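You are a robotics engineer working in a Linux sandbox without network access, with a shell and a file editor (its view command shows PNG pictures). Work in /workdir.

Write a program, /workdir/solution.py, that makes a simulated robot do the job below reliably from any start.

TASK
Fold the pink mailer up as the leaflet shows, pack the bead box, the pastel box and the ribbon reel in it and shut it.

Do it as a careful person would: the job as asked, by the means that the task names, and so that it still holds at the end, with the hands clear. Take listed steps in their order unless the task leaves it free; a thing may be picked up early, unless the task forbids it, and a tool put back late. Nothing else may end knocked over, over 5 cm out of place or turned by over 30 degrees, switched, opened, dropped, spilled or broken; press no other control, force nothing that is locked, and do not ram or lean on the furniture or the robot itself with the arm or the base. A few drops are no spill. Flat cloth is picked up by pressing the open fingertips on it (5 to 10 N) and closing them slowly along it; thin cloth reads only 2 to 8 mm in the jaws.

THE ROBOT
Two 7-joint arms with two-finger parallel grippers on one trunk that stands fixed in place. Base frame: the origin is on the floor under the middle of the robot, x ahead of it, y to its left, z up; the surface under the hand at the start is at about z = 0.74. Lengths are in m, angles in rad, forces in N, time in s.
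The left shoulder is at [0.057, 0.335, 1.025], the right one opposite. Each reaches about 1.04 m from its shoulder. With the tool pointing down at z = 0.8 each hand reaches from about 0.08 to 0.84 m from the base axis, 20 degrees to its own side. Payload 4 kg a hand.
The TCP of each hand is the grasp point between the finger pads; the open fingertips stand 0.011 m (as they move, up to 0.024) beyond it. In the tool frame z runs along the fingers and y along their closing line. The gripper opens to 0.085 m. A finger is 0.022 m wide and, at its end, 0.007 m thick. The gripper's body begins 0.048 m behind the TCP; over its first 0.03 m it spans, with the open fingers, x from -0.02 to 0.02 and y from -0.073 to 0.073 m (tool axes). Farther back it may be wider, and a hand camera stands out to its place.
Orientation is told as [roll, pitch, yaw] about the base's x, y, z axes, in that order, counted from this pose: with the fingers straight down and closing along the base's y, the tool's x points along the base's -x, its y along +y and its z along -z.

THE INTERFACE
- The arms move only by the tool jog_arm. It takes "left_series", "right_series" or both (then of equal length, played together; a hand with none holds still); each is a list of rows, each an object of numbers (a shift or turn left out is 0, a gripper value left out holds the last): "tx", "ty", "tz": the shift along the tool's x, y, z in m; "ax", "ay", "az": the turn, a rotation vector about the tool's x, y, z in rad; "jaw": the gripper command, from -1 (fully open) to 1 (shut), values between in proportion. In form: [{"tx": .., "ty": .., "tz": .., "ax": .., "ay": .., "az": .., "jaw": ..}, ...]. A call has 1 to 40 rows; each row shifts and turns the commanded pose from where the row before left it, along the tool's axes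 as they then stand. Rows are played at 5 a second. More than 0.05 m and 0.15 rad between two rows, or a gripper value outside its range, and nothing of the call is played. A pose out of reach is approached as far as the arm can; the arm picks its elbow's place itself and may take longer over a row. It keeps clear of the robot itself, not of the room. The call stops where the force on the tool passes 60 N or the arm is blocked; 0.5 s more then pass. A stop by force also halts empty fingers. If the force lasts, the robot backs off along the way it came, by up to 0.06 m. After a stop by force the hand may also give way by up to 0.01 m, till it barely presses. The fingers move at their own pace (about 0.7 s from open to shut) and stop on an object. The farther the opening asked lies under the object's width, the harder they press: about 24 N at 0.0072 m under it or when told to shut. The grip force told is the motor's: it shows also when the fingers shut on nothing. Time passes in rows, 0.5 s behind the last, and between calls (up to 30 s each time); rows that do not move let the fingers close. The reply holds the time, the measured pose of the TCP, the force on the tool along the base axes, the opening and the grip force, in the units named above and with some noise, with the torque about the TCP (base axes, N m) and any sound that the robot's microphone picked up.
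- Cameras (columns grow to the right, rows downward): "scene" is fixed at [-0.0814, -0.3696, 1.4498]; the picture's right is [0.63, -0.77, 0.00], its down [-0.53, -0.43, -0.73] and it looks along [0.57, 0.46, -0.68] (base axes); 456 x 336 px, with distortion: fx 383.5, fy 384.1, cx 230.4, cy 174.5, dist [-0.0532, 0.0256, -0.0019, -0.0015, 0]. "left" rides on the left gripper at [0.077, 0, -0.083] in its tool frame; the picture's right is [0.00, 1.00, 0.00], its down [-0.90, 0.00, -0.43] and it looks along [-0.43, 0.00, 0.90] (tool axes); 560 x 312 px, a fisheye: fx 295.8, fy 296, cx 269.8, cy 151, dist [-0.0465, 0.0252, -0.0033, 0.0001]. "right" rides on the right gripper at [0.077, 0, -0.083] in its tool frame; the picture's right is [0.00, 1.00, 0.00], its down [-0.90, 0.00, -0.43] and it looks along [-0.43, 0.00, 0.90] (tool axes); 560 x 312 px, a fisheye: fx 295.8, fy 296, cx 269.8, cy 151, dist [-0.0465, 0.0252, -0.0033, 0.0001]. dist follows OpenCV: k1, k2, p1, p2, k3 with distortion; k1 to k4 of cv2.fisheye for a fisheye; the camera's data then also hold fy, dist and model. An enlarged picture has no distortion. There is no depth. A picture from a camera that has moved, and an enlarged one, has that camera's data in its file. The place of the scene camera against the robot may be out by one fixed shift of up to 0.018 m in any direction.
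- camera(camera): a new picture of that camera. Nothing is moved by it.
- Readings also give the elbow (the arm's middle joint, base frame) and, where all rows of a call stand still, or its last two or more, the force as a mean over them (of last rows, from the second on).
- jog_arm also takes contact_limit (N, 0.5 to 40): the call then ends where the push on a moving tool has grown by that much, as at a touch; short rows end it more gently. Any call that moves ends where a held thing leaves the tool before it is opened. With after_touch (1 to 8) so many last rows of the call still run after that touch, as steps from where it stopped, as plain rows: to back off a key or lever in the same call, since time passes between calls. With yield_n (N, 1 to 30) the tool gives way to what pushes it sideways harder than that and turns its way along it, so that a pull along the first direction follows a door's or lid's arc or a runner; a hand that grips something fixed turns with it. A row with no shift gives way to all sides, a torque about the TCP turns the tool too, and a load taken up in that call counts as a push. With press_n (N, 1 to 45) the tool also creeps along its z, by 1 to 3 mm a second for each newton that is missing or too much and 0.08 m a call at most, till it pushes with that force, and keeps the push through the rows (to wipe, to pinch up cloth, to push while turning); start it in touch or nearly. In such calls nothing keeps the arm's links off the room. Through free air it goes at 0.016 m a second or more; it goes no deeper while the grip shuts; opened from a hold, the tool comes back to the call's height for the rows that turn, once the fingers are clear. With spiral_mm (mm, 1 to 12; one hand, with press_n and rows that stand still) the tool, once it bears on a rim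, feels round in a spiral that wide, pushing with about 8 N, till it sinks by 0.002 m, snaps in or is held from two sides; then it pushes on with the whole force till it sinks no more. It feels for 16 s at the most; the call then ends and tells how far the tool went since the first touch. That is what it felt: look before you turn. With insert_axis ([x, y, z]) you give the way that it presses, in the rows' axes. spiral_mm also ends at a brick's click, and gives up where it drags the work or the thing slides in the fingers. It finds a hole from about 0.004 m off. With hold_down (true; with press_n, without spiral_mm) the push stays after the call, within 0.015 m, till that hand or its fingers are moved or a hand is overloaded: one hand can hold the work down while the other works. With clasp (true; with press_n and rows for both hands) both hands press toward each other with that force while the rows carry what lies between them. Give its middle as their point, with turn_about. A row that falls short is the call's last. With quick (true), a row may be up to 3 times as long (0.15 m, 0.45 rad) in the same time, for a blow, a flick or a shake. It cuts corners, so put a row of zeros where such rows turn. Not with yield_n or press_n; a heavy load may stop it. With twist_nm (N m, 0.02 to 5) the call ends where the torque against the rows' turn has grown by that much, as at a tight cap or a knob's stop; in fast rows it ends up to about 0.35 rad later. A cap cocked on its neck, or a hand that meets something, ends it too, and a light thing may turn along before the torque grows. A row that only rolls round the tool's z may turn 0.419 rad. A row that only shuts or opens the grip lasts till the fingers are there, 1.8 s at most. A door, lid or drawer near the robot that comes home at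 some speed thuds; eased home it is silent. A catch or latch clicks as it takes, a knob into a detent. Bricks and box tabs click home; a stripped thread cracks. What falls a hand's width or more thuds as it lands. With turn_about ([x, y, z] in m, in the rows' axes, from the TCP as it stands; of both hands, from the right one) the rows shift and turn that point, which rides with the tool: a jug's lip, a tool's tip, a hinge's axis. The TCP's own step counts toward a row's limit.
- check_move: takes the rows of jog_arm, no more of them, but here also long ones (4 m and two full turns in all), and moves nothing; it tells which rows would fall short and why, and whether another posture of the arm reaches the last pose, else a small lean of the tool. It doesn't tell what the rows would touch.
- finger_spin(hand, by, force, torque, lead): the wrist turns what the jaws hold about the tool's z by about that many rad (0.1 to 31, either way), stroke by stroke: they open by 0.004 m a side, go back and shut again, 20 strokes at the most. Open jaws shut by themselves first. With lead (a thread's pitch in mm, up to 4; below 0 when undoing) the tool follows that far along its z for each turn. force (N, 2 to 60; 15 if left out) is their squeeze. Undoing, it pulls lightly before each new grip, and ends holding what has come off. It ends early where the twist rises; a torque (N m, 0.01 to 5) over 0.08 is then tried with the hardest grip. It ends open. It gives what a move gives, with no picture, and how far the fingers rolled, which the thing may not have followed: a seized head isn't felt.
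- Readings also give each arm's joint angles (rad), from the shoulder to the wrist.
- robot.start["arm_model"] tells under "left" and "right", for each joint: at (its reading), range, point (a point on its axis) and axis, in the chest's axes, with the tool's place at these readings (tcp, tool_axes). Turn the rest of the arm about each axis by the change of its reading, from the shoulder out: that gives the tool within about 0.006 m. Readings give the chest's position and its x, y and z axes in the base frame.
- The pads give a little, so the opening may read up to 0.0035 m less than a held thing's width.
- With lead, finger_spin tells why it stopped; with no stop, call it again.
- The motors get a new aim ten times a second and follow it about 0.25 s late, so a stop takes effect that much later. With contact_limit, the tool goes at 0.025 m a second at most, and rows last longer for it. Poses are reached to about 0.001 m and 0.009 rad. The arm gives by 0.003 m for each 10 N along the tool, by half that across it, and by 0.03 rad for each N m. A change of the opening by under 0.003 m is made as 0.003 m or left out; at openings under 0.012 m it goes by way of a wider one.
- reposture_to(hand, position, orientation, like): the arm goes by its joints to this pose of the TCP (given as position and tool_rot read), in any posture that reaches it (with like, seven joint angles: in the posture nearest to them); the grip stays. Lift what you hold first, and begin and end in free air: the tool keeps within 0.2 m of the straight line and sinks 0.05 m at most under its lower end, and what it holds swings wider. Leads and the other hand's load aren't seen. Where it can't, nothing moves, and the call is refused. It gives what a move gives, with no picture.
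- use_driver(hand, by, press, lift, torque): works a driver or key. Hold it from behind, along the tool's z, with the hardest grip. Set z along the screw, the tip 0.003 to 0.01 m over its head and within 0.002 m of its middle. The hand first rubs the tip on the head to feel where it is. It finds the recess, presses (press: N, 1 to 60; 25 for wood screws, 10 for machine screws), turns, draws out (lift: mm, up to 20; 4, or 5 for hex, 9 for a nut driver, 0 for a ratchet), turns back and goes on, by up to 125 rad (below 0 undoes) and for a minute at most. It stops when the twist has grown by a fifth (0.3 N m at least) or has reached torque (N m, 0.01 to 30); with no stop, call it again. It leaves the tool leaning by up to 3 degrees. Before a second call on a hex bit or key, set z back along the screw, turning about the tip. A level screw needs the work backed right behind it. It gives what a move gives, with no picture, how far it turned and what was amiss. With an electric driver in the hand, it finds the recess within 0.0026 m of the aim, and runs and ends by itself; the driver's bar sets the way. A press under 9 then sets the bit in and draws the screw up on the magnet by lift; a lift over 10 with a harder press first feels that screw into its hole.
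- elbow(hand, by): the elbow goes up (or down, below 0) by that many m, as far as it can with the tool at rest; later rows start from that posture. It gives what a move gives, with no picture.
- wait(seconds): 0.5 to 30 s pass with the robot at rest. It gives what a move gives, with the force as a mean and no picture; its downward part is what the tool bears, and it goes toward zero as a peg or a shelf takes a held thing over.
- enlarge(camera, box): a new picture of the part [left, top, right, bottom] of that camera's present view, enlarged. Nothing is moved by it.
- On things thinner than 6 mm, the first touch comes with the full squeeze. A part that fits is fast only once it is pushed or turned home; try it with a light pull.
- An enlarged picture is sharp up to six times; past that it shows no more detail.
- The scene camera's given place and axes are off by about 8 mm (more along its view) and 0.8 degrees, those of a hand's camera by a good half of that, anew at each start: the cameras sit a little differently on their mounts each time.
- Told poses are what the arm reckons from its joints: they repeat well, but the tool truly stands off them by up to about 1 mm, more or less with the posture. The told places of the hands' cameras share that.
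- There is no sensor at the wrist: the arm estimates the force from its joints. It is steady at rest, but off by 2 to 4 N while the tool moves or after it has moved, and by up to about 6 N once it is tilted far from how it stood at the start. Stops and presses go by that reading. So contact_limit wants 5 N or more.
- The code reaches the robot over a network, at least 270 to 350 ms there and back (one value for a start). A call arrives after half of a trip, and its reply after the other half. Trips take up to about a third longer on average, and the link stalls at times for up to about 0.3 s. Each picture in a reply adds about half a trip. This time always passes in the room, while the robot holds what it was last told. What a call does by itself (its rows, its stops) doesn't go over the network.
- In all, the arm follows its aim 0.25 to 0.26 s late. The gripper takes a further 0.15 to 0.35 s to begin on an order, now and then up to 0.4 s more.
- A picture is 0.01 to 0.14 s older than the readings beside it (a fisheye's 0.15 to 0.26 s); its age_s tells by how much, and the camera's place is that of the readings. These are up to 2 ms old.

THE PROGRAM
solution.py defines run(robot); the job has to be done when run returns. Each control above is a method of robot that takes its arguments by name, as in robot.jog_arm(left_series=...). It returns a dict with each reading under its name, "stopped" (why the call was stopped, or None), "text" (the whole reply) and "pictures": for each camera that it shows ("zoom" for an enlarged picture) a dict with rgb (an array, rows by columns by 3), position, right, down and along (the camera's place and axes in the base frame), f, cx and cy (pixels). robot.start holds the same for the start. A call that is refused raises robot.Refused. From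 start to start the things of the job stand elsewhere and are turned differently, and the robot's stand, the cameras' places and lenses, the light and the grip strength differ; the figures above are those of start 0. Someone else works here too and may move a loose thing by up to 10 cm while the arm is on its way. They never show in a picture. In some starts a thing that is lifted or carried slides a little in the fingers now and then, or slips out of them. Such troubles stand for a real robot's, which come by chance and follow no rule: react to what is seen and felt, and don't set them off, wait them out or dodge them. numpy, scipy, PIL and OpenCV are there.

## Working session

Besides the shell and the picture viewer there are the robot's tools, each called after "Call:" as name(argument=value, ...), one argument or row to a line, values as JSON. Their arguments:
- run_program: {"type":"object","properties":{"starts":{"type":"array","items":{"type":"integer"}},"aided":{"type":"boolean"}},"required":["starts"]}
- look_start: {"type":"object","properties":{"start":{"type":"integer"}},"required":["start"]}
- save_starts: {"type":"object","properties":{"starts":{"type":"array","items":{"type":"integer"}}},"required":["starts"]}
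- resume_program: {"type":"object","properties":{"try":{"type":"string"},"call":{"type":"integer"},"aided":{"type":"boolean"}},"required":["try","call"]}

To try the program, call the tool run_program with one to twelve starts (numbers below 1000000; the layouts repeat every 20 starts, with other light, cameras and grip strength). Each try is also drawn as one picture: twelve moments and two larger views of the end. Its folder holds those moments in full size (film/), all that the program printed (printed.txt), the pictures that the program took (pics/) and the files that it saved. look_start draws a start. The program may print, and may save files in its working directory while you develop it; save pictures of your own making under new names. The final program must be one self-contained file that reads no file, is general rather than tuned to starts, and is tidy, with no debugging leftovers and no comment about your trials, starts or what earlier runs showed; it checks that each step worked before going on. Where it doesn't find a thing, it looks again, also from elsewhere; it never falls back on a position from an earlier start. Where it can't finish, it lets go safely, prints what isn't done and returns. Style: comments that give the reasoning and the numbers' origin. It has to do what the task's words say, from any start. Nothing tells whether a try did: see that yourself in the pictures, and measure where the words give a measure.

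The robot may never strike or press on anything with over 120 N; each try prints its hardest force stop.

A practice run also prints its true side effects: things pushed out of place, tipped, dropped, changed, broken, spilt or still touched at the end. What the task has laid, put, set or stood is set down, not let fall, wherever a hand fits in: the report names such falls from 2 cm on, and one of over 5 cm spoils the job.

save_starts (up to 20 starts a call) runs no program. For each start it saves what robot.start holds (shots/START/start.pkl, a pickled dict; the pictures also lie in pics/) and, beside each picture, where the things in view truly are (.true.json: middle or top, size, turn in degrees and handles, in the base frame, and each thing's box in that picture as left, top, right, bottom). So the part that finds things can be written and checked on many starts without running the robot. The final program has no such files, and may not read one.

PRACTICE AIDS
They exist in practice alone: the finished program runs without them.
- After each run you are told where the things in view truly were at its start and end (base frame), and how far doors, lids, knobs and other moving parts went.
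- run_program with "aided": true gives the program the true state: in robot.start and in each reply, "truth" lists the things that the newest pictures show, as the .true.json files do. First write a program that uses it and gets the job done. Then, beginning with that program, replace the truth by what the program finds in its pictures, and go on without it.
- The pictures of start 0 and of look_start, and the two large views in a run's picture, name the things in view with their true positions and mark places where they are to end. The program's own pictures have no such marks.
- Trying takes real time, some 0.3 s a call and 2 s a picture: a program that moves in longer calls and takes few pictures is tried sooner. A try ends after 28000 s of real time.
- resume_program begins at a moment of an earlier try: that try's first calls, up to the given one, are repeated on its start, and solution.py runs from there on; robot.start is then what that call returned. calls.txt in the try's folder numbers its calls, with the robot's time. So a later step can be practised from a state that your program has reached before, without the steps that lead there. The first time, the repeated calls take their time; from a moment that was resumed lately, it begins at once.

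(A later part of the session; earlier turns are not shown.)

```bash
cd /workdir; cat src/c_fold.py
```

```text
# ---------------------------------------------------------------------------------------------
# The moves
#
# Poses are in the mailer's frame and written for its left side: "own" is the hand of the side
# being worked on, "other" the opposite one. Places follow from the panels' geometry. Leans are
# such that the gripper's body, 146 mm wide from 60 mm behind the fingertips, clears the table,
# the standing card and the second hand. Under load a hand gives by about 0.45 mm a newton.
# ---------------------------------------------------------------------------------------------

# Out of the way beside the mailer.
REST = pose(-30, 215, 170, 45, (0, 10))
# With the whole mailer in the camera's view, and room for the second hand to work in it.
WATCH = pose(-10, -150, 260, 0, (0, -20))
# Above and before the front wall, from where it is reached without passing the lid.
BEFORE = pose(-90, -25, 250)
# Holding the front wall beside its thumb notch: leaning away from the hand at work, or so
# upright that the gripper's body stays between the lid's bent wings.
PINCH = pose(-WALL_X, -30, 42, -90, (0, -25))
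SLIM_PINCH = pose(-WALL_X, -25, 42, -90, (0, -8))
# Once the lid leans farther than this, its tuck flap hangs in the way of that pinch.
LID_OVER_HANDLE = 17
# Over the top of the far side wall, from outside the lid's sweep.
STEADY = with_point((0, -7, 0), (-33, -88, RIM + 8), 0, (0, -38))


def cage_corner(yaw):
    """Signs of the blank's inside corner that lies farthest to the left at this turn.

    A fingertip in the corner between an ear and a side flap stands at (71, 151).
    """
    return max(((sx, sy) for sx in (1, -1) for sy in (1, -1)), key=lambda c: (yawed(yaw) @ (71 * c[0], 151 * c[1], 0))[1])


def over_front_wall(p):
    """The way out from astride the front wall: over the rim, and then forward from under the tuck flap."""
    return [shifted(p, z=40), shifted(p, x=-20, z=44), shifted(p, x=-45, z=90)]


def lid_face(name, along, opening, tuck=0, y=0):
    """A point on the outside of lid or tuck flap, measured from the crease between them."""
    return outer_face(name, TUCK_X + along, y, {"back": 90, "lid": 90 - opening, "tuck": tuck})


class Folding:
    """The hands' work on the mailer. Each move notes in box.folds what it expects to have done."""

    def __init__(self, robot):
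        self.arms = Arms(robot)
        self.box = None
        self.side = 1
        self.clicks = {h: 0 for h in HANDS}
        self.pressed = False

    def hand(self, role):
        own = "left" if self.side == 1 else "right"
        return own if role == "own" else OTHER[own]

    def bent(self, least, *names):
        return all(self.box.folds[name] > least for name in names)

    def ways(self, roles):
        return {self.hand(r): [self.box.base(p, self.side) for p in way] for r, way in roles.items()}

    def aim(self, role):
        return self.box.local(self.arms.aim[self.hand(role)], self.side)

    def at(self, role):
        return self.box.local(self.arms.at[self.hand(role)], self.side)

    def go(self, step=40, **roles):
        """A move that ends in free air."""
        self.arms.travel(self.ways(roles), step)

    def work(self, step=20, **roles):
        """A move that ends against the card."""
        stopped = self.arms.play(self.ways(roles), step)
        if stopped:
            raise Trouble("a move was stopped: " + stopped)

    def touch(self, role, depth=25):
        """Lowers a hand till it touches; returns its height there."""
        if not self.arms.feel(self.hand(role), self.box.base(shifted(self.aim(role), z=-depth), self.side)):
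            raise Trouble("nothing was felt under the hand")
        return self.at(role)[2]

    def hold(self, role, newtons):
        """Holds down what is under a hand's fingertips."""
        self.touch(role)
        self.arms.press(self.hand(role), newtons)

    def let_go(self, role, rise=30):
        self.go(**{role: [shifted(self.aim(role), z=rise)]})

    def slide_blank(self, stops):
        """Slides the flat blank through a list of (x, y, yaw).

        The card's friction is the same on the pads as on the table, so pressing on it would not
        drag it. Instead a fingertip stands on the table in each of two opposite inside corners,
        where the side flap's edge (x = 60) meets the ear's end (y = 144), 0.6 mm off the card.
        """
        box = self.box
        middle = (box.yaw + stops[-1][2]) / 2
        sx, sy = cage_corner(middle)
        grips = {}
        for role, s in (("own", 1), ("other", -1)):
            quarter = round((30 * s - middle) / 90)
            half = (7, 11) if quarter % 2 else (11, 7)  # of the fingertips, along the mailer's x and y
            grips[role] = lambda out, z, s=s, q=quarter, h=half: pose(
                s * sx * (60 + h[0] + out), s * sy * (144 + h[1] + out), z, 90 * q)
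        self.go(**{r: [g(12, 120), g(12, 24)] for r, g in grips.items()})
        height = {r: self.touch(r, 36) - 0.5 for r in grips}
        if max(height.values()) > 1.5:
            raise Trouble("a finger came down on something")
        self.work(step=3, **{r: [g(12, height[r]), g(0.6, height[r])] for r, g in grips.items()})
        way = [Mailer(*stop, box.table) for stop in stops]
        self.arms.play({self.hand(r): [m.base(g(0.6, height[r])) for m in way] for r, g in grips.items()}, step=5)
        box.x, box.y, box.yaw = stops[-1]
        self.go(**{r: [g(4, height[r] + 1), g(4, 30), g(4, 150)] for r, g in grips.items()})

    def front_wall(self):
        """Raises the front wall of the flat blank.

        No finger gets under flat card. So the other hand holds the floor down, and a fingertip
        pushes against the wall's free edge and takes it up by friction: the fresh crease wants
        15 N for that, or about 8 mm of bite. From 40 degrees the wall springs back to some 12,
        and a second, equal stroke meets no edge but goes under the wall like a wedge.
        """
        y, width = 30, LID_X - WALL_X

        def edge(x, z, tilt=0):
            return with_point((-11, 0, 0), (x, y, z), 0, (-tilt, 0))

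        def lift(bite, step):
            reach = width - bite
            return [edge(-WALL_X - reach * cos(a), table + reach * sin(a), 0.3 * a) for a in range(0, 41, step)]

        def push(a):
            point, normal = outer_face("front", -WALL_X - 45, y, {"front": a})
            return touching(point, normal, 0, ramp(a, (50, 110, 170), ((-12, 5), (-14, 15), (-18, 15))))

        def braced():
            """The push against the wall's edge."""
            return (idle - self.arms.force[self.hand("own")]) @ yawed(self.box.yaw)[:, 0]

        holder = pose(42, y, CARD + 14, -130, (25.3, -21.2))
        above = pose(60, -100, 150, -90)
        self.go(own=[edge(-LID_X - 20, 150), edge(-LID_X - 7, 40), edge(-LID_X - 7, 9)],
                other=[above, shifted(holder, z=60), holder])
        idle = self.arms.force[self.hand("own")]
        self.hold("other", 28)
        held, place = self.at("other"), copy.copy(self.box)
        table = self.touch("own")
        if table > 2 or held[2] < table + 2:
            raise Trouble("the blank is not where it was seen")
        creased = self.bent(8, "front")
        for attempt in range(5):
            bite = 8
            self.work(step=4, own=[edge(-LID_X + bite, table - 0.5)])
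            if not creased:
                bite += np.clip(0.8 * (15 + attempt - braced()), -2, 5)
                self.work(step=4, own=[edge(-LID_X + bite, table - 0.5)])
                self.note("bite %.1f braced %.1f" % (bite, braced()))
                # A finger that meets no edge has gone under a wall that an earlier stroke has creased.
                creased = attempt > 0 and braced() < 6
            self.work(step=8, own=lift(bite, 8 if creased else 4))
            self.note("lift braced %.1f" % braced())
            if creased and braced() < 9:
                break
            # A finger that is still braced at the end of the stroke has not slipped off the edge.
            creased = creased or braced() > 7
            # The blank gives way with the hand that holds it.
            self.box.x, self.box.y, _ = place.point((self.at("other") - held)[:3])
            self.go(own=[edge(-LID_X - 12, 35, 6), edge(-LID_X - 12, 12), edge(-LID_X - 7, table + 0.3)])
        else:
            raise Trouble("the front wall's edge slips off the finger")
        # Past 141 degrees the ears would jam on the side flaps. The set grows with a time constant of 4 s.
        self.work(own=[push(a) for a in (55, 75, 95, 115, 130, 141)])
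        self.arms.wait(9)
        self.go(own=[push(a) for a in (120, 100, 80, 65)] + [shifted(push(65), x=-5, z=90)])
        self.go(other=[shifted(self.aim("other"), z=60), above])
        self.box.folds["front"] = 81

    def pinch_front(self, grip=None, **also):
        """The other hand takes the front wall and sets it upright; returns its pose. It is the mailer's handle."""
        if grip is None:
            grip = SLIM_PINCH if self.bent(20, self.hand("other") + " wing") else PINCH
        near = shifted(grip, x=-RIM / 2 * cos(self.box.folds["front"]))
        opened = shifted(near, gap=40)
        self.go(other=[BEFORE] + over_front_wall(opened)[::-1], **also)
        self.go(other=[opened])
        self.work(other=[near] * 3 + [grip])
        # The card reads 2 to 3 mm between the pads.
        self.arms.holding[self.hand("other")] = 1.2
        self.arms.check_grips()
        return grip

    def carry(self, x, y):
        """Slides the mailer to another place by its front wall."""
        grip = self.pinch_front()
        self.box.x, self.box.y, self.box.yaw = x, y, 0
        self.work(other=[grip])
        self.unpinch()

    def unpinch(self):
        self.arms.holding.pop(self.hand("other"), None)
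        opened = shifted(self.aim("other"), x=-4, gap=40)
        way = over_front_wall(opened)
        self.go(other=[shifted(opened, x=4)] * 3 + [opened, way[0]] + way)

    def back_wall(self):
        """Raises back wall, lid and tuck flap as one plate.

        The blank is lifted by its front wall and rolled, a level finger goes under the tuck flap,
        and the blank is put down on it. With that long lever the crease at the floor yields
        first, and the lid's stays flat, so the lid ends upright and clear of the side walls.
        """
        def behind(a):
            point, normal = outer_face("tuck", 252, 57, {"back": a})
            lean = ramp(a, (15, 50, 90, 150), ((0, 70), (10, 68), (18, 58), (5, 35)))
            return touching(point, normal, 25, lean)

        def on(r, y, a, lean):
            return touching(*outer_face("back", WALL_X + r, y, {"back": a}), 25, lean)

        def down(a):
            return on(40 / cos(180 - a), 0, a, (12, 8))

        aside = pose(30, 200, 180, 25, (0, 30))
        # A plate that stands open already is met 12 degrees under where it was seen.
        start = self.box.folds["back"] - 12
        if start < 10:
            under = pose(248, 57, 48, 25, (0, 70))
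            grip = pose(*PINCH[:4])
            rolled = shifted(swung(grip, vec(0, 0, 0), (1, 0, 0), 25), y=-15, z=125)
            self.pinch_front(grip, own=[aside])
            self.go(own=[shifted(under, y=110, z=80), shifted(under, y=100)])
            self.work(other=[shifted(grip, z=30), rolled])
            self.note("lifted")
            self.work(own=[under])
            self.work(other=[shifted(grip, z=60), shifted(grip, z=1)])
            self.note("lowered")
            self.unpinch()
        else:
            self.go(own=[aside, shifted(behind(start), y=130), behind(start)], other=[BEFORE])
        holder = pose(-15, -45, 32, 0, (-5, -35))
        self.go(other=[shifted(holder, z=70), holder])
        self.work(step=6, other=[shifted(holder, z=-18)])
        self.hold("other", 20)
        self.work(own=[behind(a) for a in range(25, 101, 15) if a > start], step=30)
        self.note("100")
        self.go(own=[behind(a) for a in range(85, 39, -15)])
        # The plate is to come down over the floor; now that it is softer, holding a side flap will do.
        holder = pose(-5, -145, CARD + 16, 0, (0, -35))
        self.let_go("other")
        self.go(other=[holder])
        self.hold("other", 20)
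        self.work(own=[behind(a) for a in range(55, 131, 15)] + [on(170, 35, 130, (14, 20)), down(132)], step=30)
        # To rest at 88 degrees the wall has to reach 152, which bends its ears back on the side flaps.
        # That is pushed on the wall itself, or the lid would bend, and the arm's give is made up for.
        self.work(own=[down(152)], step=4)
        for _ in range(3):
            short = self.at("own")[2] - down(152)[2]
            self.work(own=[shifted(self.aim("own"), z=-np.clip(short, -3, 4))], step=3)
            self.arms.wait(1.5)
        self.note(f"short {short:.1f}")
        self.go(own=[down(132), on(60, 10, 126, (12, 10)), on(170, 35, 124, (14, 20))] + [behind(a) for a in (120, 105, 90, 80)]
                + [shifted(behind(80), y=130), pose(90, 230, 150, 25, (10, 35))])
        self.let_go("other", 110)
        self.box.folds.update({"back": 88, "left back ear": -16, "right back ear": -16})

    def ears(self):
        """Pushes the two ears of one side in to 165 degrees, from where they come back to 80."""
        def push(wall, a):
            name = "left %s ear" % wall
            x = (WALL_X + 16) * (1 if wall == "back" else -1)
            point, normal = outer_face(name, x, EAR_Y + 42, {wall: 90, name: a})
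            leans = {"back": ((25, 44), (0, 48), (-15, 35), (-20, 15)), "front": ((-8, 0), (-8, 15), (0, 30), (8, 25))}
            return touching(point, normal, 0, ramp(a, (0, 45, 90, 160), leans[wall]))

        self.pinch_front()
        for wall in ("back", "front"):
            # The finger starts well behind the ear, the more so as the back one has been bent outward.
            first = push(wall, -18 if wall == "front" else -48)
            if wall == "back":
                self.go(own=[shifted(first, x=-20, y=90, z=70), shifted(first, y=45, z=8), first])
            else:
                self.go(own=[pose(-20, 140, 90, 0, (0, 15)), shifted(first, z=70), first])
            self.work(own=[push(wall, a) for a in range(-15, 166, 20)], step=12)
            self.go(own=[push(wall, a) for a in (140, 120, 100, 75)] + [shifted(push(wall, 75), y=35, z=40)])
            self.box.folds["%s %s ear" % (self.hand("own"), wall)] = 80
        self.note("ears")
        self.unpinch()

    def raise_back_wall(self):
        """Nudges the back wall upright by a wing; the friction in its crease keeps it there.

        It sags by some 8 degrees when its ears are bent, and under 86 the corner of its ear
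        stands higher than the side wall's top can be folded.
        """
        def behind(a):
            return touching(*outer_face("left wing", LID_X + 60, 112, {"back": a}), 10, (18, 62))

        self.go(own=[pose(-10, 190, 120, 10, (10, 55)), shifted(behind(68), y=60), behind(68)])
        self.work(own=[behind(85), behind(94)], step=6)
        self.go(own=[behind(88), behind(82), shifted(behind(82), y=70)], step=8)
        self.note("upright")

    def side_wall(self):
        """Raises a side flap, rolls it over the ears and locks its two tabs in the floor's slots."""
        x = -8

        def face(outer, over, reach=40):
            """A point on the inner wall, when top and inner wall together are turned by over."""
            folds = {"left outer": outer, "left top": min(over, 90), "left inner": max(over - 90, 0)}
            return outer_face("left inner", x, INNER_Y + reach, folds)

        def astride(over, lean, slack, reach=40):
            """One finger on the inner wall, the other slack mm behind the outer wall."""
            point = face(90, over, reach)[0]
            gap = (OUTER_Y + 2 + slack - point[1]) / cos(lean)
            return with_point((0, -gap / 2, 0), point, 0, (0, lean), gap)

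        def astride_shut(z, gap):
            return pose(x, 90, z, gap=gap)

        grip = swung(PINCH, vec(-WALL_X, 0, 0), (0, -1, 0), 3)
        own = self.hand("own")
        self.pinch_front()
        if self.box.folds["back"] != 90:
            self.raise_back_wall()
        self.arms.heard = ""
        if not self.bent(25, own + " inner"):
            # The mailer is tipped by its front wall, and put down with the flap on a finger.
            under = pose(x, 192, 27, 15, (0, 56))
            self.go(own=[shifted(under, y=55, z=60), shifted(under, y=55)])
            self.work(other=[swung(grip, vec(0, -OUTER_Y, 0), (1, 0, 0), 15)])
            self.work(own=[under])
            self.work(other=[grip])
            self.note("under")
            # Set down as it was taken up, the mailer pushes back with a few newtons only.
            if self.arms.force[self.hand("other")][2] > 12:
                raise Trouble("the front wall has turned in the fingers")
            self.work(own=[touching(*face(a, 0), 15 - a / 6, (0, ramp(a, (30, 60, 90), (56, 52, 40)))) for a in range(30, 91, 10)], step=15)
            self.work(own=[touching(*face(90, a), 0, (0, 40 - a / 4)) for a in (10, 20, 30, 40)], step=8)
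            self.work(own=[astride(55, 26, 8)] * 3 + [astride(a, 22, s) for a, s in ((65, 10), (75, 9), (85, 6), (95, 2))], step=6)
        else:
            # A flap that has sprung open again is curled, and is scooped up with open jaws.
            def behind_wall(y, z, lean, gap):
                return with_point((0, gap / 2, 0), (x, y, z), 0, (0, lean), gap)

            self.go(own=[behind_wall(170, 90, 50, 80), behind_wall(160, 34, 50, 80)])
            self.work(other=[grip], own=[behind_wall(125, 38, 45, 75), behind_wall(105, 42, 32, 65), astride(95, 22, 2)], step=8)
        self.note("95")
        # The jaws close step by step. The tabs would strike the floor short of their slots, so
        # over the last 30 degrees the fingers rise and drag the inner wall up with them.
        for a in range(105, 176, 10):
            reach = ramp(a, (95, 145, 175), (40, 48, 32))
            self.work(own=[astride(a, ramp(a, (95, 165), (20, 2)), 0.5, reach)] * 2, step=3)
        self.work(own=[astride_shut(z, 0) for z in (33, 34, 35, 36, 37)], step=3)
        self.note("shut gap %.1f" % self.at("own")[6])
        # Two walls with the ears between them are three layers of card.
        if self.at("own")[6] < 2.4 * CARD:
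            raise Trouble("the two walls are not both between the fingers")
        # Shut, they drag the tabs down into the slots; a push on the top then drives them home.
        self.work(own=[astride_shut(28, 0)], step=2)
        self.work(own=[astride_shut(19, 0)], step=2)
        self.work(own=[astride_shut(18, 13)] * 3 + [astride_shut(12, 13)], step=2)
        self.go(own=[astride_shut(12, 30)] * 3 + [astride_shut(80, 30)] + [astride_shut(77, 0)] * 3)
        self.note("eased")
        self.arms.feel(self.hand("own"), self.box.base(astride_shut(55, 0), self.side), 15)
        self.note("pressed")
        self.let_go("own", 60)
        # Each tab clicks as it locks.
        self.clicks[own] += self.arms.heard.count("click")
        self.box.folds.update({own + " " + part: 90 for part in ("outer", "top", "inner")})
        if self.clicks[own] >= 2:
            self.box.folds.update({"front": 90, "back": 90, own + " front ear": 90, own + " back ear": 90})
        self.unpinch()

    def take(self, good, grip):
        """Grips a good and lifts it just over the others. The pose is in the base frame."""
        hand, width = self.hand("own"), grip[6]
        wide = min(width + 24, 85)
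        opened = withdrawn(grip, tip_length(width) - tip_length(wide), wide)
        self.arms.travel({hand: [shifted(opened, z=45)] * 2 + [shifted(opened, z=22)]})
        if self.arms.feel(hand, opened, 8):
            raise Trouble("a finger came down on something")
        # The grip is at its hardest from 7.2 mm under the width; the pads give by up to 3.5 mm.
        self.arms.play({hand: [shifted(grip, gap=width - 9)] * 3})
        self.note("gripped %.1f" % self.arms.at[hand][6])
        if abs(self.arms.at[hand][6] - width) > 4.5:
            raise Trouble("the %s is not square between the fingers" % good.name)
        self.arms.holding[hand] = width - 6
        good.place = None
        self.arms.travel({hand: [shifted(grip, z=32, gap=width - 9)]})

    def set_down(self, down, play):
        """Lowers a held good till it touches, and opens by play mm a side. The pose is in the base frame."""
        hand = self.hand("own")
        if not self.arms.feel(hand, shifted(down, z=-7)):
            raise Trouble("nothing was felt under what was to be set down")
        self.note("set down %.1f" % (self.arms.at[hand][2] - down[2]))
        del self.arms.holding[hand]
        loose = shifted(self.arms.at[hand], z=1.5, gap=down[6] + 9 + 2 * play)
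        self.arms.travel({hand: [loose] * 3 + [withdrawn(loose, 28)]})

    def round_the_lid(self, hand, p):
        """The way from a pose (base frame) to beside the box, clear of its walls and of the lid's wings.

        The wings reach out to y = 135, and a leaning hand with its camera needs 145 mm to turn round.
        """
        side = SIDE[hand]
        out = 280 - (p[1] - self.box.y) * side
        return [shifted(p, y=max(out, 0) * side), shifted(p, x=self.box.x - 20 - p[0], y=out * side)]

    def in_berth(self, good):
        """The pose in which a held good stands on the floor, in the frame of the side being worked on."""
        level = good.grip(good.berth, CARD, 0, good.lean, good.width - 9)
        down = swung(level, vec(*good.berth, CARD), (1, 0, 0), good.tilt)
        return mirrored(shifted(down, z=good.width / 2 * abs(sin(good.tilt))), self.side)

    def way_in(self, good):
        """The way of a held good to just over its berth: low over the table, and high only across the wall."""
        down, hand = self.in_berth(good), self.hand("own")

        def carried(x, y, z):
            return pose(x, y, z, 0, (good.lean, 0), down[6])

        way = [self.box.local(p, self.side) for p in self.round_the_lid(hand, self.arms.aim[hand])]
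        return way + [carried(*way[-1][:2], 42), carried(-15, 170, 42), carried(-15, 150, 95), carried(-15, 70, 95),
                      shifted(down, x=-8, z=80), shifted(down, x=-2, z=42)]

    def put_in(self, good):
        """Sets a good down in its berth, and leaves the mailer away from the lid."""
        self.set_down(self.box.base(self.in_berth(good), self.side), 4)
        good.packed = True
        self.go(own=[shifted(self.aim("own"), x=-15, z=75), pose(-40, 60, 170)])

    def tuck(self):
        """Takes the tuck flap from the side and turns it about its crease, which spares the lid's own.

        It is left at 55 degrees: still stiff enough to press on the front wall and hold the lid shut.
        """
        crease = vec(WALL_X, 0, CARD / 2 + TUCK_X - WALL_X)

        def rolled(a):
            return swung(pose(WALL_X, 55, crease[2] + 25, 270, (0, 82)), crease, (0, -1, 0), a)

        wide = shifted(rolled(0), x=8, gap=70)
        self.go(own=[pose(20, 220, 220, 270, (0, 45), 70), shifted(wide, y=90), wide])
        self.work(own=[shifted(wide, gap=0)] * 4 + [rolled(0)])
        self.note("tuck gripped %.1f" % self.at("own")[6])
        self.work(own=[rolled(a) for a in range(10, 111, 10)])
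        self.work(own=[rolled(a) for a in range(100, 54, -15)])
        opened = shifted(rolled(55), gap=40)
        self.go(own=[opened] * 3 + [shifted(opened, y=130)])
        self.box.folds["tuck"] = 55

    def wing(self):
        """Bends a wing of the upright lid as far as it goes.

        It has to rest at 88 degrees or more, or it will land on the side wall's top.
        """
        def push(a):
            point, normal = outer_face("left wing", LID_X + 40, WING_Y + 35, {"back": 90, "left wing": a})
            return touching(point, normal, 10, ramp(a, (0, 45, 90, 165), ((18, 62), (0, 62), (-15, 60), (-24, 56))))

        first = push(-35)
        self.go(own=[pose(30, 230, 170, 10, (0, 55)), shifted(first, y=50, z=10), first])
        self.work(own=[push(a) for a in range(-15, 166, 20)] + [push(177)], step=12)
        self.arms.wait(6)
        self.note("wing in")
        self.go(own=[push(a) for a in (145, 125, 105, 80)] + [shifted(push(80), y=60, z=20)])
        self.box.folds[self.hand("own") + " wing"] = 92

    def lower_lid(self):
        """Pushes the lid down till it is 36 degrees open; tells whether the wings went in between the walls."""
        def push(opening):
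            return touching(*lid_face("lid", -25, opening, y=-40), 10, ramp(opening, (35, 90), ((15, 35), (30, 48))))

        self.go(other=[BEFORE, shifted(STEADY, x=-20, y=-50, z=60), shifted(STEADY, y=-10, z=15), STEADY],
                own=[pose(70, 200, 200, 10, (20, 40)), shifted(push(102), x=15, y=170), shifted(push(102), x=15), push(102)])
        self.hold("other", 16)
        way = self.ways({"own": [push(a) for a in range(90, 35, -9)]})
        # A fresh lid that is stopped on the way has a wing on a wall's top.
        caught = self.arms.play(way, step=12, contact_limit=14) and not self.bent(LID_OVER_HANDLE, "lid")
        self.note("lid 36 caught %s" % bool(caught))
        if caught:
            self.go(own=[push(102), shifted(push(102), x=15, y=170), pose(30, 230, 200, 10, (10, 40))])
            self.let_go("other", 60)
            self.box.folds["lid"] = 12
            return False
        self.go(own=[push(50), push(62), push(72), shifted(push(72), x=10, y=40, z=55)])
        return True

    def tuck_in(self):
        """Shuts the lid with its tuck flap inside the front wall.

        The open jaws come down over the crease between the two like a V-block: the rear finger
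        lowers the lid while the front one bends the flap. The flap's edge reaches the rim when
        the lid is 27 degrees open, and passes inside it only if bent to 104 degrees by then.
        """
        gap = 62

        def vee(opening, tuck):
            front = lid_face("tuck", 28, opening, tuck)[0]
            along = optimize.brentq(lambda s: np.linalg.norm(lid_face("lid", -s, opening)[0] - front) - gap, 0, 110)
            rear = lid_face("lid", -along, opening)[0]
            return pose(*(front + rear) / 2, 90, (np.degrees(np.arctan2(front[2] - rear[2], rear[0] - front[0])), 0), gap)

        def last(opening):
            """Wide open, so that the rear finger alone presses and the front one passes outside the wall."""
            return with_point((0, -42.5, 0), lid_face("lid", -gap - 2, opening)[0], 90, (6, 0), 85)

        self.go(own=[pose(0, 45, 195, 90, (22, 0), gap)])
        # The front finger would push the mailer away, so the other hand goes behind the back wall.
        backstop = touching(vec(WALL_X + CARD / 2 + 0.5, -2, 48), vec(1, 0, 0), 0, (26, -58))
        beside = [shifted(backstop, x=-10, y=-145, z=35), shifted(backstop, x=12, y=-115, z=10), shifted(backstop, x=8)]
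        self.go(other=[shifted(STEADY, z=3), withdrawn(STEADY, 70)] + beside + [backstop])
        self.work(own=[vee(a, t) for a, t in ((54, 64), (46, 80), (40, 98), (35, 115))], step=10)
        self.note("vee 35")
        self.work(own=[vee(a, 115) for a in (29, 23, 18)], step=5)
        self.note("vee 18")
        self.work(own=[last(9)] * 3, step=5)
        self.note("last 9")
        self.work(own=[last(a) for a in (4, 0, -3)], step=5)
        self.note("down")
        self.arms.wait(4)
        self.let_go("own", 70)
        self.go(other=beside[::-1] + [shifted(beside[0], y=-30, z=60)])
        self.box.folds.update({"lid": 87, "tuck": 90, "left wing": 90, "right wing": 90})

    def press_lid(self):
        """Presses on the lid near its front, where it goes down to the rim only if the flap is inside."""
        self.go(other=[pose(-36, 0, RIM + 60), pose(-36, 0, RIM + 25)])
        self.arms.feel(self.hand("other"), self.box.base(pose(-36, 0, RIM - 3.5), self.side), 15)
        self.arms.wait(2)
        self.note("lid pressed %.1f" % self.at("other")[2])
        home = self.at("other")[2] < RIM + 2
        self.let_go("other", 60)
        if not home:
            raise Trouble("the lid does not go down")
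        self.pressed = True
```

```bash
cd /workdir; cat src/d_job.py src/z_run.py
```

```text
# ---------------------------------------------------------------------------------------------
# Making room
# ---------------------------------------------------------------------------------------------

def slide_stops(box, x, y):
    """The blank's way to (x, y) and yaw 0, in legs of a quarter turn at most.

    It is moved before it is turned, as only the goal is known to leave room for the lid to swing.
    Crosswise it stays 40 mm farther from the table's edge, to keep the near finger on the table.
    """
    start = vec(box.x, box.y, box.yaw)
    if abs(box.yaw) > 95:
        legs = [[start, vec(x + 40, y, box.yaw), vec(x + 40, y, np.sign(box.yaw) * 90)]]
        legs.append([legs[0][-1], vec(x, y, 0)])
    else:
        legs = [[start, vec(x + ramp(abs(box.yaw), (30, 90), (0, 40)), y, box.yaw), vec(x, y, 0)]]
    return [[a + (b - a) * t for a, b in zip(leg, leg[1:]) for t in np.linspace(0, 1, 11)[1:]] for leg in legs]


def taken_up(chart, box, flat, upright):
    """For each square of the map, how far it is from all that the card or a low hand will yet sweep.

    The blank is to lie at flat while its two long walls are raised, and then to stand at upright.
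    """
    swept = np.zeros(chart.points.shape[:2], np.uint8)

    def mark(points):
        cv2.fillPoly(swept, [np.round(chart.cells(points)[:, ::-1]).astype(np.int32)], 1)

    def mark_band(near, far, half):
        mark(vec((near, -half), (far, -half), (far, half), (near, half)) + (0, upright[1]))

    if box.folds["back"] < 60:
        for stop in [(box.x, box.y, box.yaw)] + sum(slide_stops(box, *flat), []):
            blank = Mailer(*stop, 0)
            for *_, outline in PANELS.values():
                mark(blank.point(at_height(np.array(outline, float), 0)))
            mark(blank.point([(-100, -180, 0), (100, -180, 0), (100, 180, 0), (-100, 180, 0)]))
        mark_band(flat[0] - 150, flat[0], 165)
    # The side flaps, the ears with the hands that bend them, and the finger that goes under a flap.
    mark_band(min(box.x, upright[0]) - 62, max(box.x, upright[0]) + 62, 230)
    mark_band(min(box.x, upright[0]) - 90, upright[0] + 135, 165)
    mark_band(upright[0] - 40, upright[0] + 25, 275)
    return ndimage.distance_transform_edt(swept == 0) * chart.CELL


# ---------------------------------------------------------------------------------------------
# The job
# ---------------------------------------------------------------------------------------------

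class Job(Folding):
    """Looks, decides on the next move, and checks it."""

    def __init__(self, robot):
        super().__init__(robot)
        self.troubles = (Trouble, robot.Refused)
        self.cameras = {h: Camera() for h in HANDS}
        # The floor is 114 x 170 mm inside. The two smaller goods go along the back wall, with the
        # wrist leaning away from the lid and tilted away from the nearer side wall, since the
        # gripper's links are 114 mm wide at the rim. The pastel box goes before them.
        self.goods = [Good("bead box", "blue", 56, 42, (24, 42), lean=-18, tilt=17),
                      Good("ribbon reel", "red", 50, 50, (27, -29), lean=-18, tilt=-8, round_=True),
                      Good("pastel box", "green", 40, 70, (-28, -10))]
        self.bench = self.chart = self.flat = self.upright = None
        # The hand that has last looked at the mailer, as long as nothing has been done since.
        self.looker = None
        # The sides whose wing has to be bent again before the lid comes down.
        self.slack = None

    def view(self, hand):
        return View(self.arms.picture(hand), self.cameras[hand])

    def overview(self, height):
        """Both hands look down from three sides, which also tells a camera's shift from a thing's."""
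        pictures = []
        for p in (pose(400, 130, height, 0, (22, 0)), pose(470, 160, height, 90, (0, 18)), pose(540, 130, height, 180, (-10, 0))):
            self.arms.travel({h: [mirrored(p, SIDE[h])] for h in HANDS})
            pictures += [(h, self.arms.picture(h)) for h in HANDS]
        self.arms.travel({h: [mirrored(pose(450, 250, 1020, 20), SIDE[h])] for h in HANDS})
        return pictures

    def views_around(self, height=1080):
        self.retire(*HANDS)
        return [View(p, self.cameras[h]) for h, p in self.overview(height)]

    def survey(self):
        """Finds the blank, the table and the goods. The blank's outline also calibrates the cameras."""
        for h in HANDS:
            with contextlib.suppress(self.arms.robot.Refused):
                self.arms.straighten(h, mirrored(pose(450, 250, 1000, 30), SIDE[h]))
        for height in (1080, 1040, 1100):
            pictures = self.overview(height)
            for h, camera in self.cameras.items():
                camera.balance([p for hand, p in pictures if hand == h])
            views = [View(p, self.cameras[h]) for h, p in pictures]
            share, *guess = TableMap(views, 740).find_blank()

            def shape_of(values):
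                self.cameras["left"].mount[:], self.cameras["right"].mount[:] = values[4:10], values[10:]
                return mailer_shape(Mailer(*values[:4]))

            # The table is at about 740, and a hand's camera may be off by 4 mm and 0.4 degrees.
            values, fitting = fit_outline(views, "pink", shape_of, np.r_[guess, 740, np.zeros(12)],
                                          [30, 30, 10, 1] + [4, 4, 4, 0.4, 0.4, 0.4] * 2)
            shape_of(values)
            self.note("survey share %.2f fitting %d table %.1f" % (share, fitting, values[3]))
            # A blank in plain view is pink nearly all over, and gives over a thousand points that fit.
            if share > 0.4 and fitting > 400:
                break
        else:
            raise Trouble("the flat mailer was not found")
        self.box = Mailer(values[0], values[1], wrap(values[2]), values[3])
        self.chart = TableMap(views, self.box.table)
        self.bench = self.chart.find_bench()
        self.find_goods(views)

    def find_goods(self, views):
        """Updates the goods on the table, and returns those that were seen."""
        shape = mailer_shape(self.box)
        chart = TableMap([v.without(shape) for v in views], self.box.table)
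        allowed = (self.bench.inside(chart.points) > -10) & (self.bench.from_leaflet(chart.points) > 0)
        return [good for good in self.goods if find_good(good, chart, allowed)]

    def lying(self):
        return [good for good in self.goods if good.place is not None and not good.packed]

    def station(self, hand, p):
        """A pose beside the mailer that doesn't turn with it."""
        return Mailer(self.box.x, self.box.y, 0, self.box.table).base(p, SIDE[hand])

    def look(self, doubts=(), both_ways=False):
        """The other hand looks down on the mailer; updates it and the goods.

        A true fit leaves 3 % of the silhouette amiss at worst. A mailer that has moved is looked at
        again from over its new place, and one that is not recognised, from all around.
        """
        hand, own = self.hand("other"), self.hand("own")
        above = pose(10 if self.box.folds["back"] > 60 else -45, 25, 330)
        for _ in range(3):
            views = []
            for p in [pose(-40, 25, 330, 180)] * both_ways + [above]:
                aside = self.arms.aim[own] if self.arms.holding else self.station(own, REST)
                self.arms.travel({hand: [self.station(hand, p)], own: [aside]})
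                views.append(self.view(hand))
            seen, misfit = track_mailer(views, self.box, self.bench, doubts)
            self.note("look %s misfit %.3f" % (vec(seen.x, seen.y, seen.yaw), misfit), seen=seen)
            if misfit < 0.1 and np.hypot(seen.x - self.box.x, seen.y - self.box.y) < 30:
                break
            if misfit > 0.1 and not self.arms.holding:
                seen, misfit = track_mailer(self.views_around(), self.box, self.bench, doubts)
                self.note("far look %s misfit %.3f" % (vec(seen.x, seen.y, seen.yaw), misfit), seen=seen)
            if misfit < 0.15:
                self.box = seen
        else:
            raise Trouble("the mailer is not as it was left")
        self.box, self.looker = seen, hand
        on_table = self.find_goods(views[-1:])
        if min(self.clicks.values()) >= 2:
            for good in self.goods:
                # One that was felt to stand in there may be hidden by another, but must not show outside.
                good.packed = lies_inside(good, views[-1], seen) or good.packed and good not in on_table

    def retire(self, *hands):
        """Takes hands up and to their own sides."""
        ways = {}
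        for h in hands:
            p = self.arms.aim[h].copy()
            p[2], p[6] = max(p[2], self.box.table + 130), 0
            behind = p[0] > self.box.x + 70 and p[2] < self.box.table + 250
            ways[h] = [p] + (self.round_the_lid(h, p) if behind else []) + [self.station(h, REST)]
        self.arms.travel(ways)

    def back_off(self):
        """Sets down what is held, opens, and draws the hands out along their fingers."""
        arms = self.arms
        held, arms.holding = arms.holding, {}
        for hand in sorted((self.hand("own"), self.hand("other")), key=lambda h: h in held):
            if hand in held:
                arms.feel(hand, shifted(arms.aim[hand], z=self.box.table - arms.aim[hand][2]))
            p = arms.at[hand]
            if p[2] < self.box.table + 240:
                gap = min(p[6] + 16, 85) if p[6] > 1.5 else 0
                out = withdrawn(p, 70, gap)
                arms.play({hand: [shifted(p, z=1, gap=gap)] * 3 + [out, shifted(out, z=40)]}, step=15)
        self.retire(*HANDS)

    # Handling the goods

    def room(self, poses, good):
        """The least distance between a hand that works on a good and all else. Standing card may be 4 degrees off."""
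        balls, radii = (np.concatenate(part) for part in zip(*[hand_balls(p) for p in poses]))
        height = balls[:, 2] - self.box.table
        card = [r.mean(axis=0) + (r - r.mean(axis=0)) * k for r in mailer_shape(self.box)[1::2] for k in (0.3, 0.65, 1)]
        shapes = [card] + [g.shape(*g.place, g.yaw, self.box.table) for g in self.lying() if g is not good]
        distances = [cKDTree(np.vstack(shape)).query(balls)[0] for shape in shapes]
        return np.min(np.array([distances[0] - height * sin(4), *distances[1:], self.bench.from_leaflet(balls, height)]) - radii)

    def strain(self, p, good):
        """How awkward a grip is: turned from the wrist's easy yaw, at the end of its reach, or near other things.

        The unit is one degree of yaw; 1 mm too little reach counts 10 and 1 mm too little room 60.
        """
        # The last joint's range, with some left over for leaning.
        if not -30 <= p[3] * self.side <= 290:
            return np.inf
        span = wrist_span(p, self.side)
        room = self.room([shifted(p, z=z, gap=min(p[6] + 24, 85)) for z in (0, 45)], good)
        return abs(p[3] * self.side - 25) + np.hypot(*p[4:6]) + 10 * max(285 - span, span - 690, 0) + 60 * max(4 - room, 0)

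    def best_grip(self, good, for_packing):
        return min(good.grips(self.box.table, for_packing), key=lambda p: self.strain(p, good))

    def hover(self, good, yaw, height):
        """A pose from which the camera sees a good beside the fingers, leaning as far as the reach needs."""
        upright = pose(*(good.place + 25 * vec(cos(yaw), sin(yaw))), self.box.table + height, yaw)
        outward = upright[:3] - SHOULDER * (1, self.side, 1)
        across = vec(-outward[1], outward[0], 0) / np.hypot(*outward[:2])
        leaning = [swung(upright, vec(*good.place, self.box.table), across, a) for a in (0, -8, 8, -16, 16, -24, 24)]
        return next((p for p in leaning if 285 < wrist_span(p, self.side) < 690), upright)

    def spot(self, good, for_packing):
        """Brings the hand of its side over a good, and looks till it lies where it was expected."""
        for attempt in range(6):
            if good.place is None and good not in self.find_goods(self.views_around(1080 - 20 * attempt)):
                continue
            self.side = 1 if good.place[1] > self.box.y else -1
            hand, expected = self.hand("own"), good.place
            yaw = self.best_grip(good, for_packing)[3]
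            high = self.hover(good, yaw, 130)
            way = self.round_the_lid(hand, high)[::-1] if high[0] > self.box.x - 20 else []
            self.retire(*HANDS)
            self.arms.travel({hand: way + [high, self.hover(good, yaw, 95)]})
            if good not in self.find_goods([self.view(hand)]):
                good.place = None
            elif np.linalg.norm(good.place - expected) < 25:
                self.note("%s at %s yaw %.0f" % (good.name, good.place, good.yaw), good=good)
                return
        raise Trouble("the %s was not found" % good.name)

    def move_aside(self, good):
        """Puts a good on the nearest free place on its side where it is easily taken again."""
        self.spot(good, False)
        points, start, grip = self.chart.points, good.place, self.best_grip(good, False)
        # It stays on the table and in reach, and an open finger (28 mm) fits between it and all else.
        room = np.minimum.reduce(
            [taken_up(self.chart, self.box, self.flat, self.upright) - 12, self.bench.inside(points) - 8,
             self.bench.from_leaflet(points) - 45, points[..., 0] - 300, 690 - points[..., 0], (points[..., 1] - self.box.y) * self.side - 120]
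            + [np.linalg.norm(points - g.place, axis=-1) - g.radius - 28 for g in self.lying() if g is not good]) - good.radius
        place = points.reshape(-1, 2)[(np.linalg.norm(points - start, axis=-1) - 50 * np.minimum(room, 0)).argmin()]
        moved = shifted(grip, *(place - start), gap=grip[6] - 9)

        def turned_there(angle):
            return swung(moved, vec(*place, 0), (0, 0, 1), angle)

        def cost(angle):
            sweep = [shifted(turned_there(a), z=32) for a in np.linspace(0, angle, 8)]
            return self.strain(shifted(turned_there(angle), gap=grip[6]), good) + 60 * max(-self.room(sweep, good), 0)

        down = turned_there(min(range(-150, 151, 30), key=cost))
        self.take(good, grip)
        self.arms.travel({self.hand("own"): [shifted(moved, z=32), shifted(down, z=32), shifted(down, z=12)]})
        self.set_down(down, 8)
        good.place, good.yaw = place, good.yaw + down[3] - grip[3]
        self.arms.travel({self.hand("own"): [shifted(self.arms.aim[self.hand("own")], z=40)]})
        self.retire(self.hand("own"))

    def go_watched(self, way, tolerance):
        """The own hand goes in short legs, between which the other sees whether the mailer still stands there."""
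        for start, end in zip([self.aim("own")] + way, way):
            legs = int(np.linalg.norm(end[:3] - start[:3]) / 60) + 1
            for leg in range(legs):
                self.go(own=[start + (end - start) * (leg + 1) / legs])
                share = vacated(self.view(self.hand("other")), self.box, self.arms.at[self.hand("own")])
                self.note("vacated %.3f at %s" % (share, self.aim("own")[:3]))
                if share > tolerance:
                    return False
        return True

    def pack(self, good):
        self.spot(good, True)
        # More strain than any yaw alone can give: it is first put where it can be taken the right way.
        if self.strain(self.best_grip(good, True), good) > 450:
            self.move_aside(good)
            self.spot(good, True)
        self.take(good, self.best_grip(good, True))
        # A shift of 15 mm bares about 2 % of the silhouette. The tolerance grows, in case that was noise.
        for tolerance in (0.02, 0.03, 0.04):
            self.go(other=[WATCH])
            if self.go_watched(self.way_in(good), tolerance):
                self.put_in(good)
                return
            # The good waits outside while the mailer is found and brought back to its place.
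            p = self.aim("own")
            p[2] = max(p[2], 95 if p[1] < 160 else 0)
            self.go(own=[p, shifted(p, y=max(300 - p[1], 0))])
            self.look()
            if self.set_right():
                self.look()
        raise Trouble("the mailer does not stay in its place")

    # The order of work

    def in_the_way(self, flat, upright):
        free = taken_up(self.chart, self.box, flat, upright)
        return [good for good in self.lying() if self.chart.look_up(free, good.place[None])[0] < good.radius]

    def choose_place(self):
        """Chooses where to work, so that as few goods as can be are in the way.

        The flat blank needs table for a finger before it, and must not reach the leaflet. Later
        the mailer stands between x = 450, where hands that lean toward the robot can just reach
        it, and 470, where a level hand still gets under the far end of the lid.
        """
        x = min(self.bench.near + 165, self.bench.foot - END_X - 22)
        self.flat, self.upright = min(
            ((vec(x, y), vec(np.clip(x, 450, 470), y)) for y in range(-60, 61, 10)),
            key=lambda places: len(self.in_the_way(*places)) + abs(places[0][1]) / 200 + 10 * (self.bench.inside(places[0] - (0, 180)) < 0))
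        self.note("plan %s %s %s" % (self.flat, self.upright, [g.name for g in self.in_the_way(self.flat, self.upright)]))

    def set_right(self):
        """Deals with one thing that would hinder the next step; tells whether there was any."""
        box, locked = self.box, min(self.clicks.values()) >= 2
        place = self.upright if self.bent(60, "back") else np.minimum(self.flat, self.upright) if self.bent(65, "front") else self.flat
        # The moves on the finished box reach less far out, so it may stand farther off.
        astray = (np.abs(vec(box.x, box.y, box.yaw) - (*place, 0)) > ((28, 28, 5) if locked else (16, 16, 3))).any()
        in_the_way = [] if locked else self.in_the_way(self.flat, self.upright)
        if in_the_way:
            self.move_aside(in_the_way[0])
        elif astray and not self.bent(30, "front"):
            self.slide_blank(slide_stops(box, *place)[0])
        elif astray and self.bent(65, "front") and not self.bent(LID_OVER_HANDLE, "lid"):
            self.carry(*place)
        else:
            return False
        return True

    def stage(self, what, side, move, done, doubts=(), both_ways=False):
        """Makes a move, up to seven times, till a look shows that it has worked.

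        Doubts are the angles at which the move may have left its creases if it has failed.
        """
        tries, troubled = 0, False
        for _ in range(20):
            try:
                if troubled:
                    troubled = False
                    self.back_off()
                self.side = side
                if self.looker != self.hand("other"):
                    self.look(doubts if tries else (), both_ways and tries > 0)
                if done():
                    return
                if tries == 7:
                    break
                self.looker = None
                if not self.set_right():
                    tries += 1
                    move()
            except self.troubles as trouble:
                print("Trouble with %s: %s." % (what, trouble))
                self.note("trouble: %s" % trouble)
                self.looker, troubled = None, True
        raise Trouble("there is no getting on with " + what)

    def flaps(self):
        """Bends the tuck flap and the own side's wing, as far as they are not bent yet."""
        self.pinch_front()
        if not self.bent(35, "tuck"):
            self.tuck()
        if not self.bent(70, self.hand("own") + " wing"):
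            self.wing()
        self.unpinch()

    def lid(self):
        """Takes the next step toward a shut lid. A wing that has sagged, or has caught, is bent again first."""
        if self.slack is None:
            # A good wing is seen at 96 degrees or more.
            self.slack = [h for h in HANDS if not self.bent(92, h + " wing")]
        if self.bent(76, "lid"):
            self.press_lid()
        elif self.slack and not self.bent(LID_OVER_HANDLE, "lid"):
            self.retire(*HANDS)
            self.side = SIDE[self.slack.pop()]
            self.pinch_front()
            self.wing()
            self.unpinch()
            self.retire(*HANDS)
        elif self.lower_lid():
            self.tuck_in()
        else:
            self.slack = list(HANDS)

    def steps(self):
        """The job in its order, as arguments of stage. Each check asks for what the next move needs."""
        yield "the front wall", 1, self.front_wall, lambda: self.bent(72, "front"), [{"front": a} for a in (3, 25, 50, 81)]
        yield "the back wall", 1, self.back_wall, lambda: self.bent(78, "back"), [{"back": a} for a in (3, 30, 58, 88)]
        for h in HANDS:
            ears = h + " front ear", h + " back ear"
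            yield ("the %s ears" % h, SIDE[h], self.ears, lambda: self.bent(55, *ears),
                   [dict(zip(ears, angles)) for angles in ((80, 5), (5, 80), (5, 5))], True)
        for h in HANDS[::-1]:
            parts = h + " outer", h + " top", h + " inner"
            yield ("the %s side wall" % h, SIDE[h], self.side_wall, lambda: self.clicks[h] >= 2 and self.bent(80, parts[0]),
                   [dict(zip(parts, angles)) for angles in ((3, 3, 3), (45, 15, 3), (50, 45, 55))])
        for good in self.goods:
            # The hand that is to take the good does the looking.
            side = -1 if good.place is None or good.place[1] > self.box.y else 1
            yield "packing the " + good.name, side, lambda: self.pack(good), lambda: good.packed
        yield ("the tuck flap and left wing", 1, self.flaps, lambda: self.bent(35, "tuck") and self.bent(70, "left wing"),
               [{"tuck": 3}, {"left wing": 3}, {"left wing": 45}])
        yield "the right wing", -1, self.flaps, lambda: self.bent(70, "right wing"), [{"right wing": a} for a in (3, 45)]
        yield "the lid", -1, self.lid, lambda: self.pressed and self.bent(82, "lid"), [{"lid": a, "tuck": 60} for a in (3, 30, 54)]

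    def do(self):
        """Does the job, or as much of it as can be done, and leaves the hands clear."""
        steps, what = self.steps(), "finding the mailer"
        try:
            self.survey()
            self.choose_place()
            for what, *how in steps:
                self.stage(what, *how)
        except self.troubles as trouble:
            print("Giving up: %s." % trouble)
            print("Not done: %s." % ", ".join([what] + [step[0] for step in steps]))
            self.note("giving up: %s" % trouble)
            with contextlib.suppress(*self.troubles):
                if self.box:
                    self.back_off()
        else:
            print("The mailer is folded, packed and shut.")
            with contextlib.suppress(*self.troubles):
                self.retire(*HANDS)


def run(robot):
    Job(robot).do()
```

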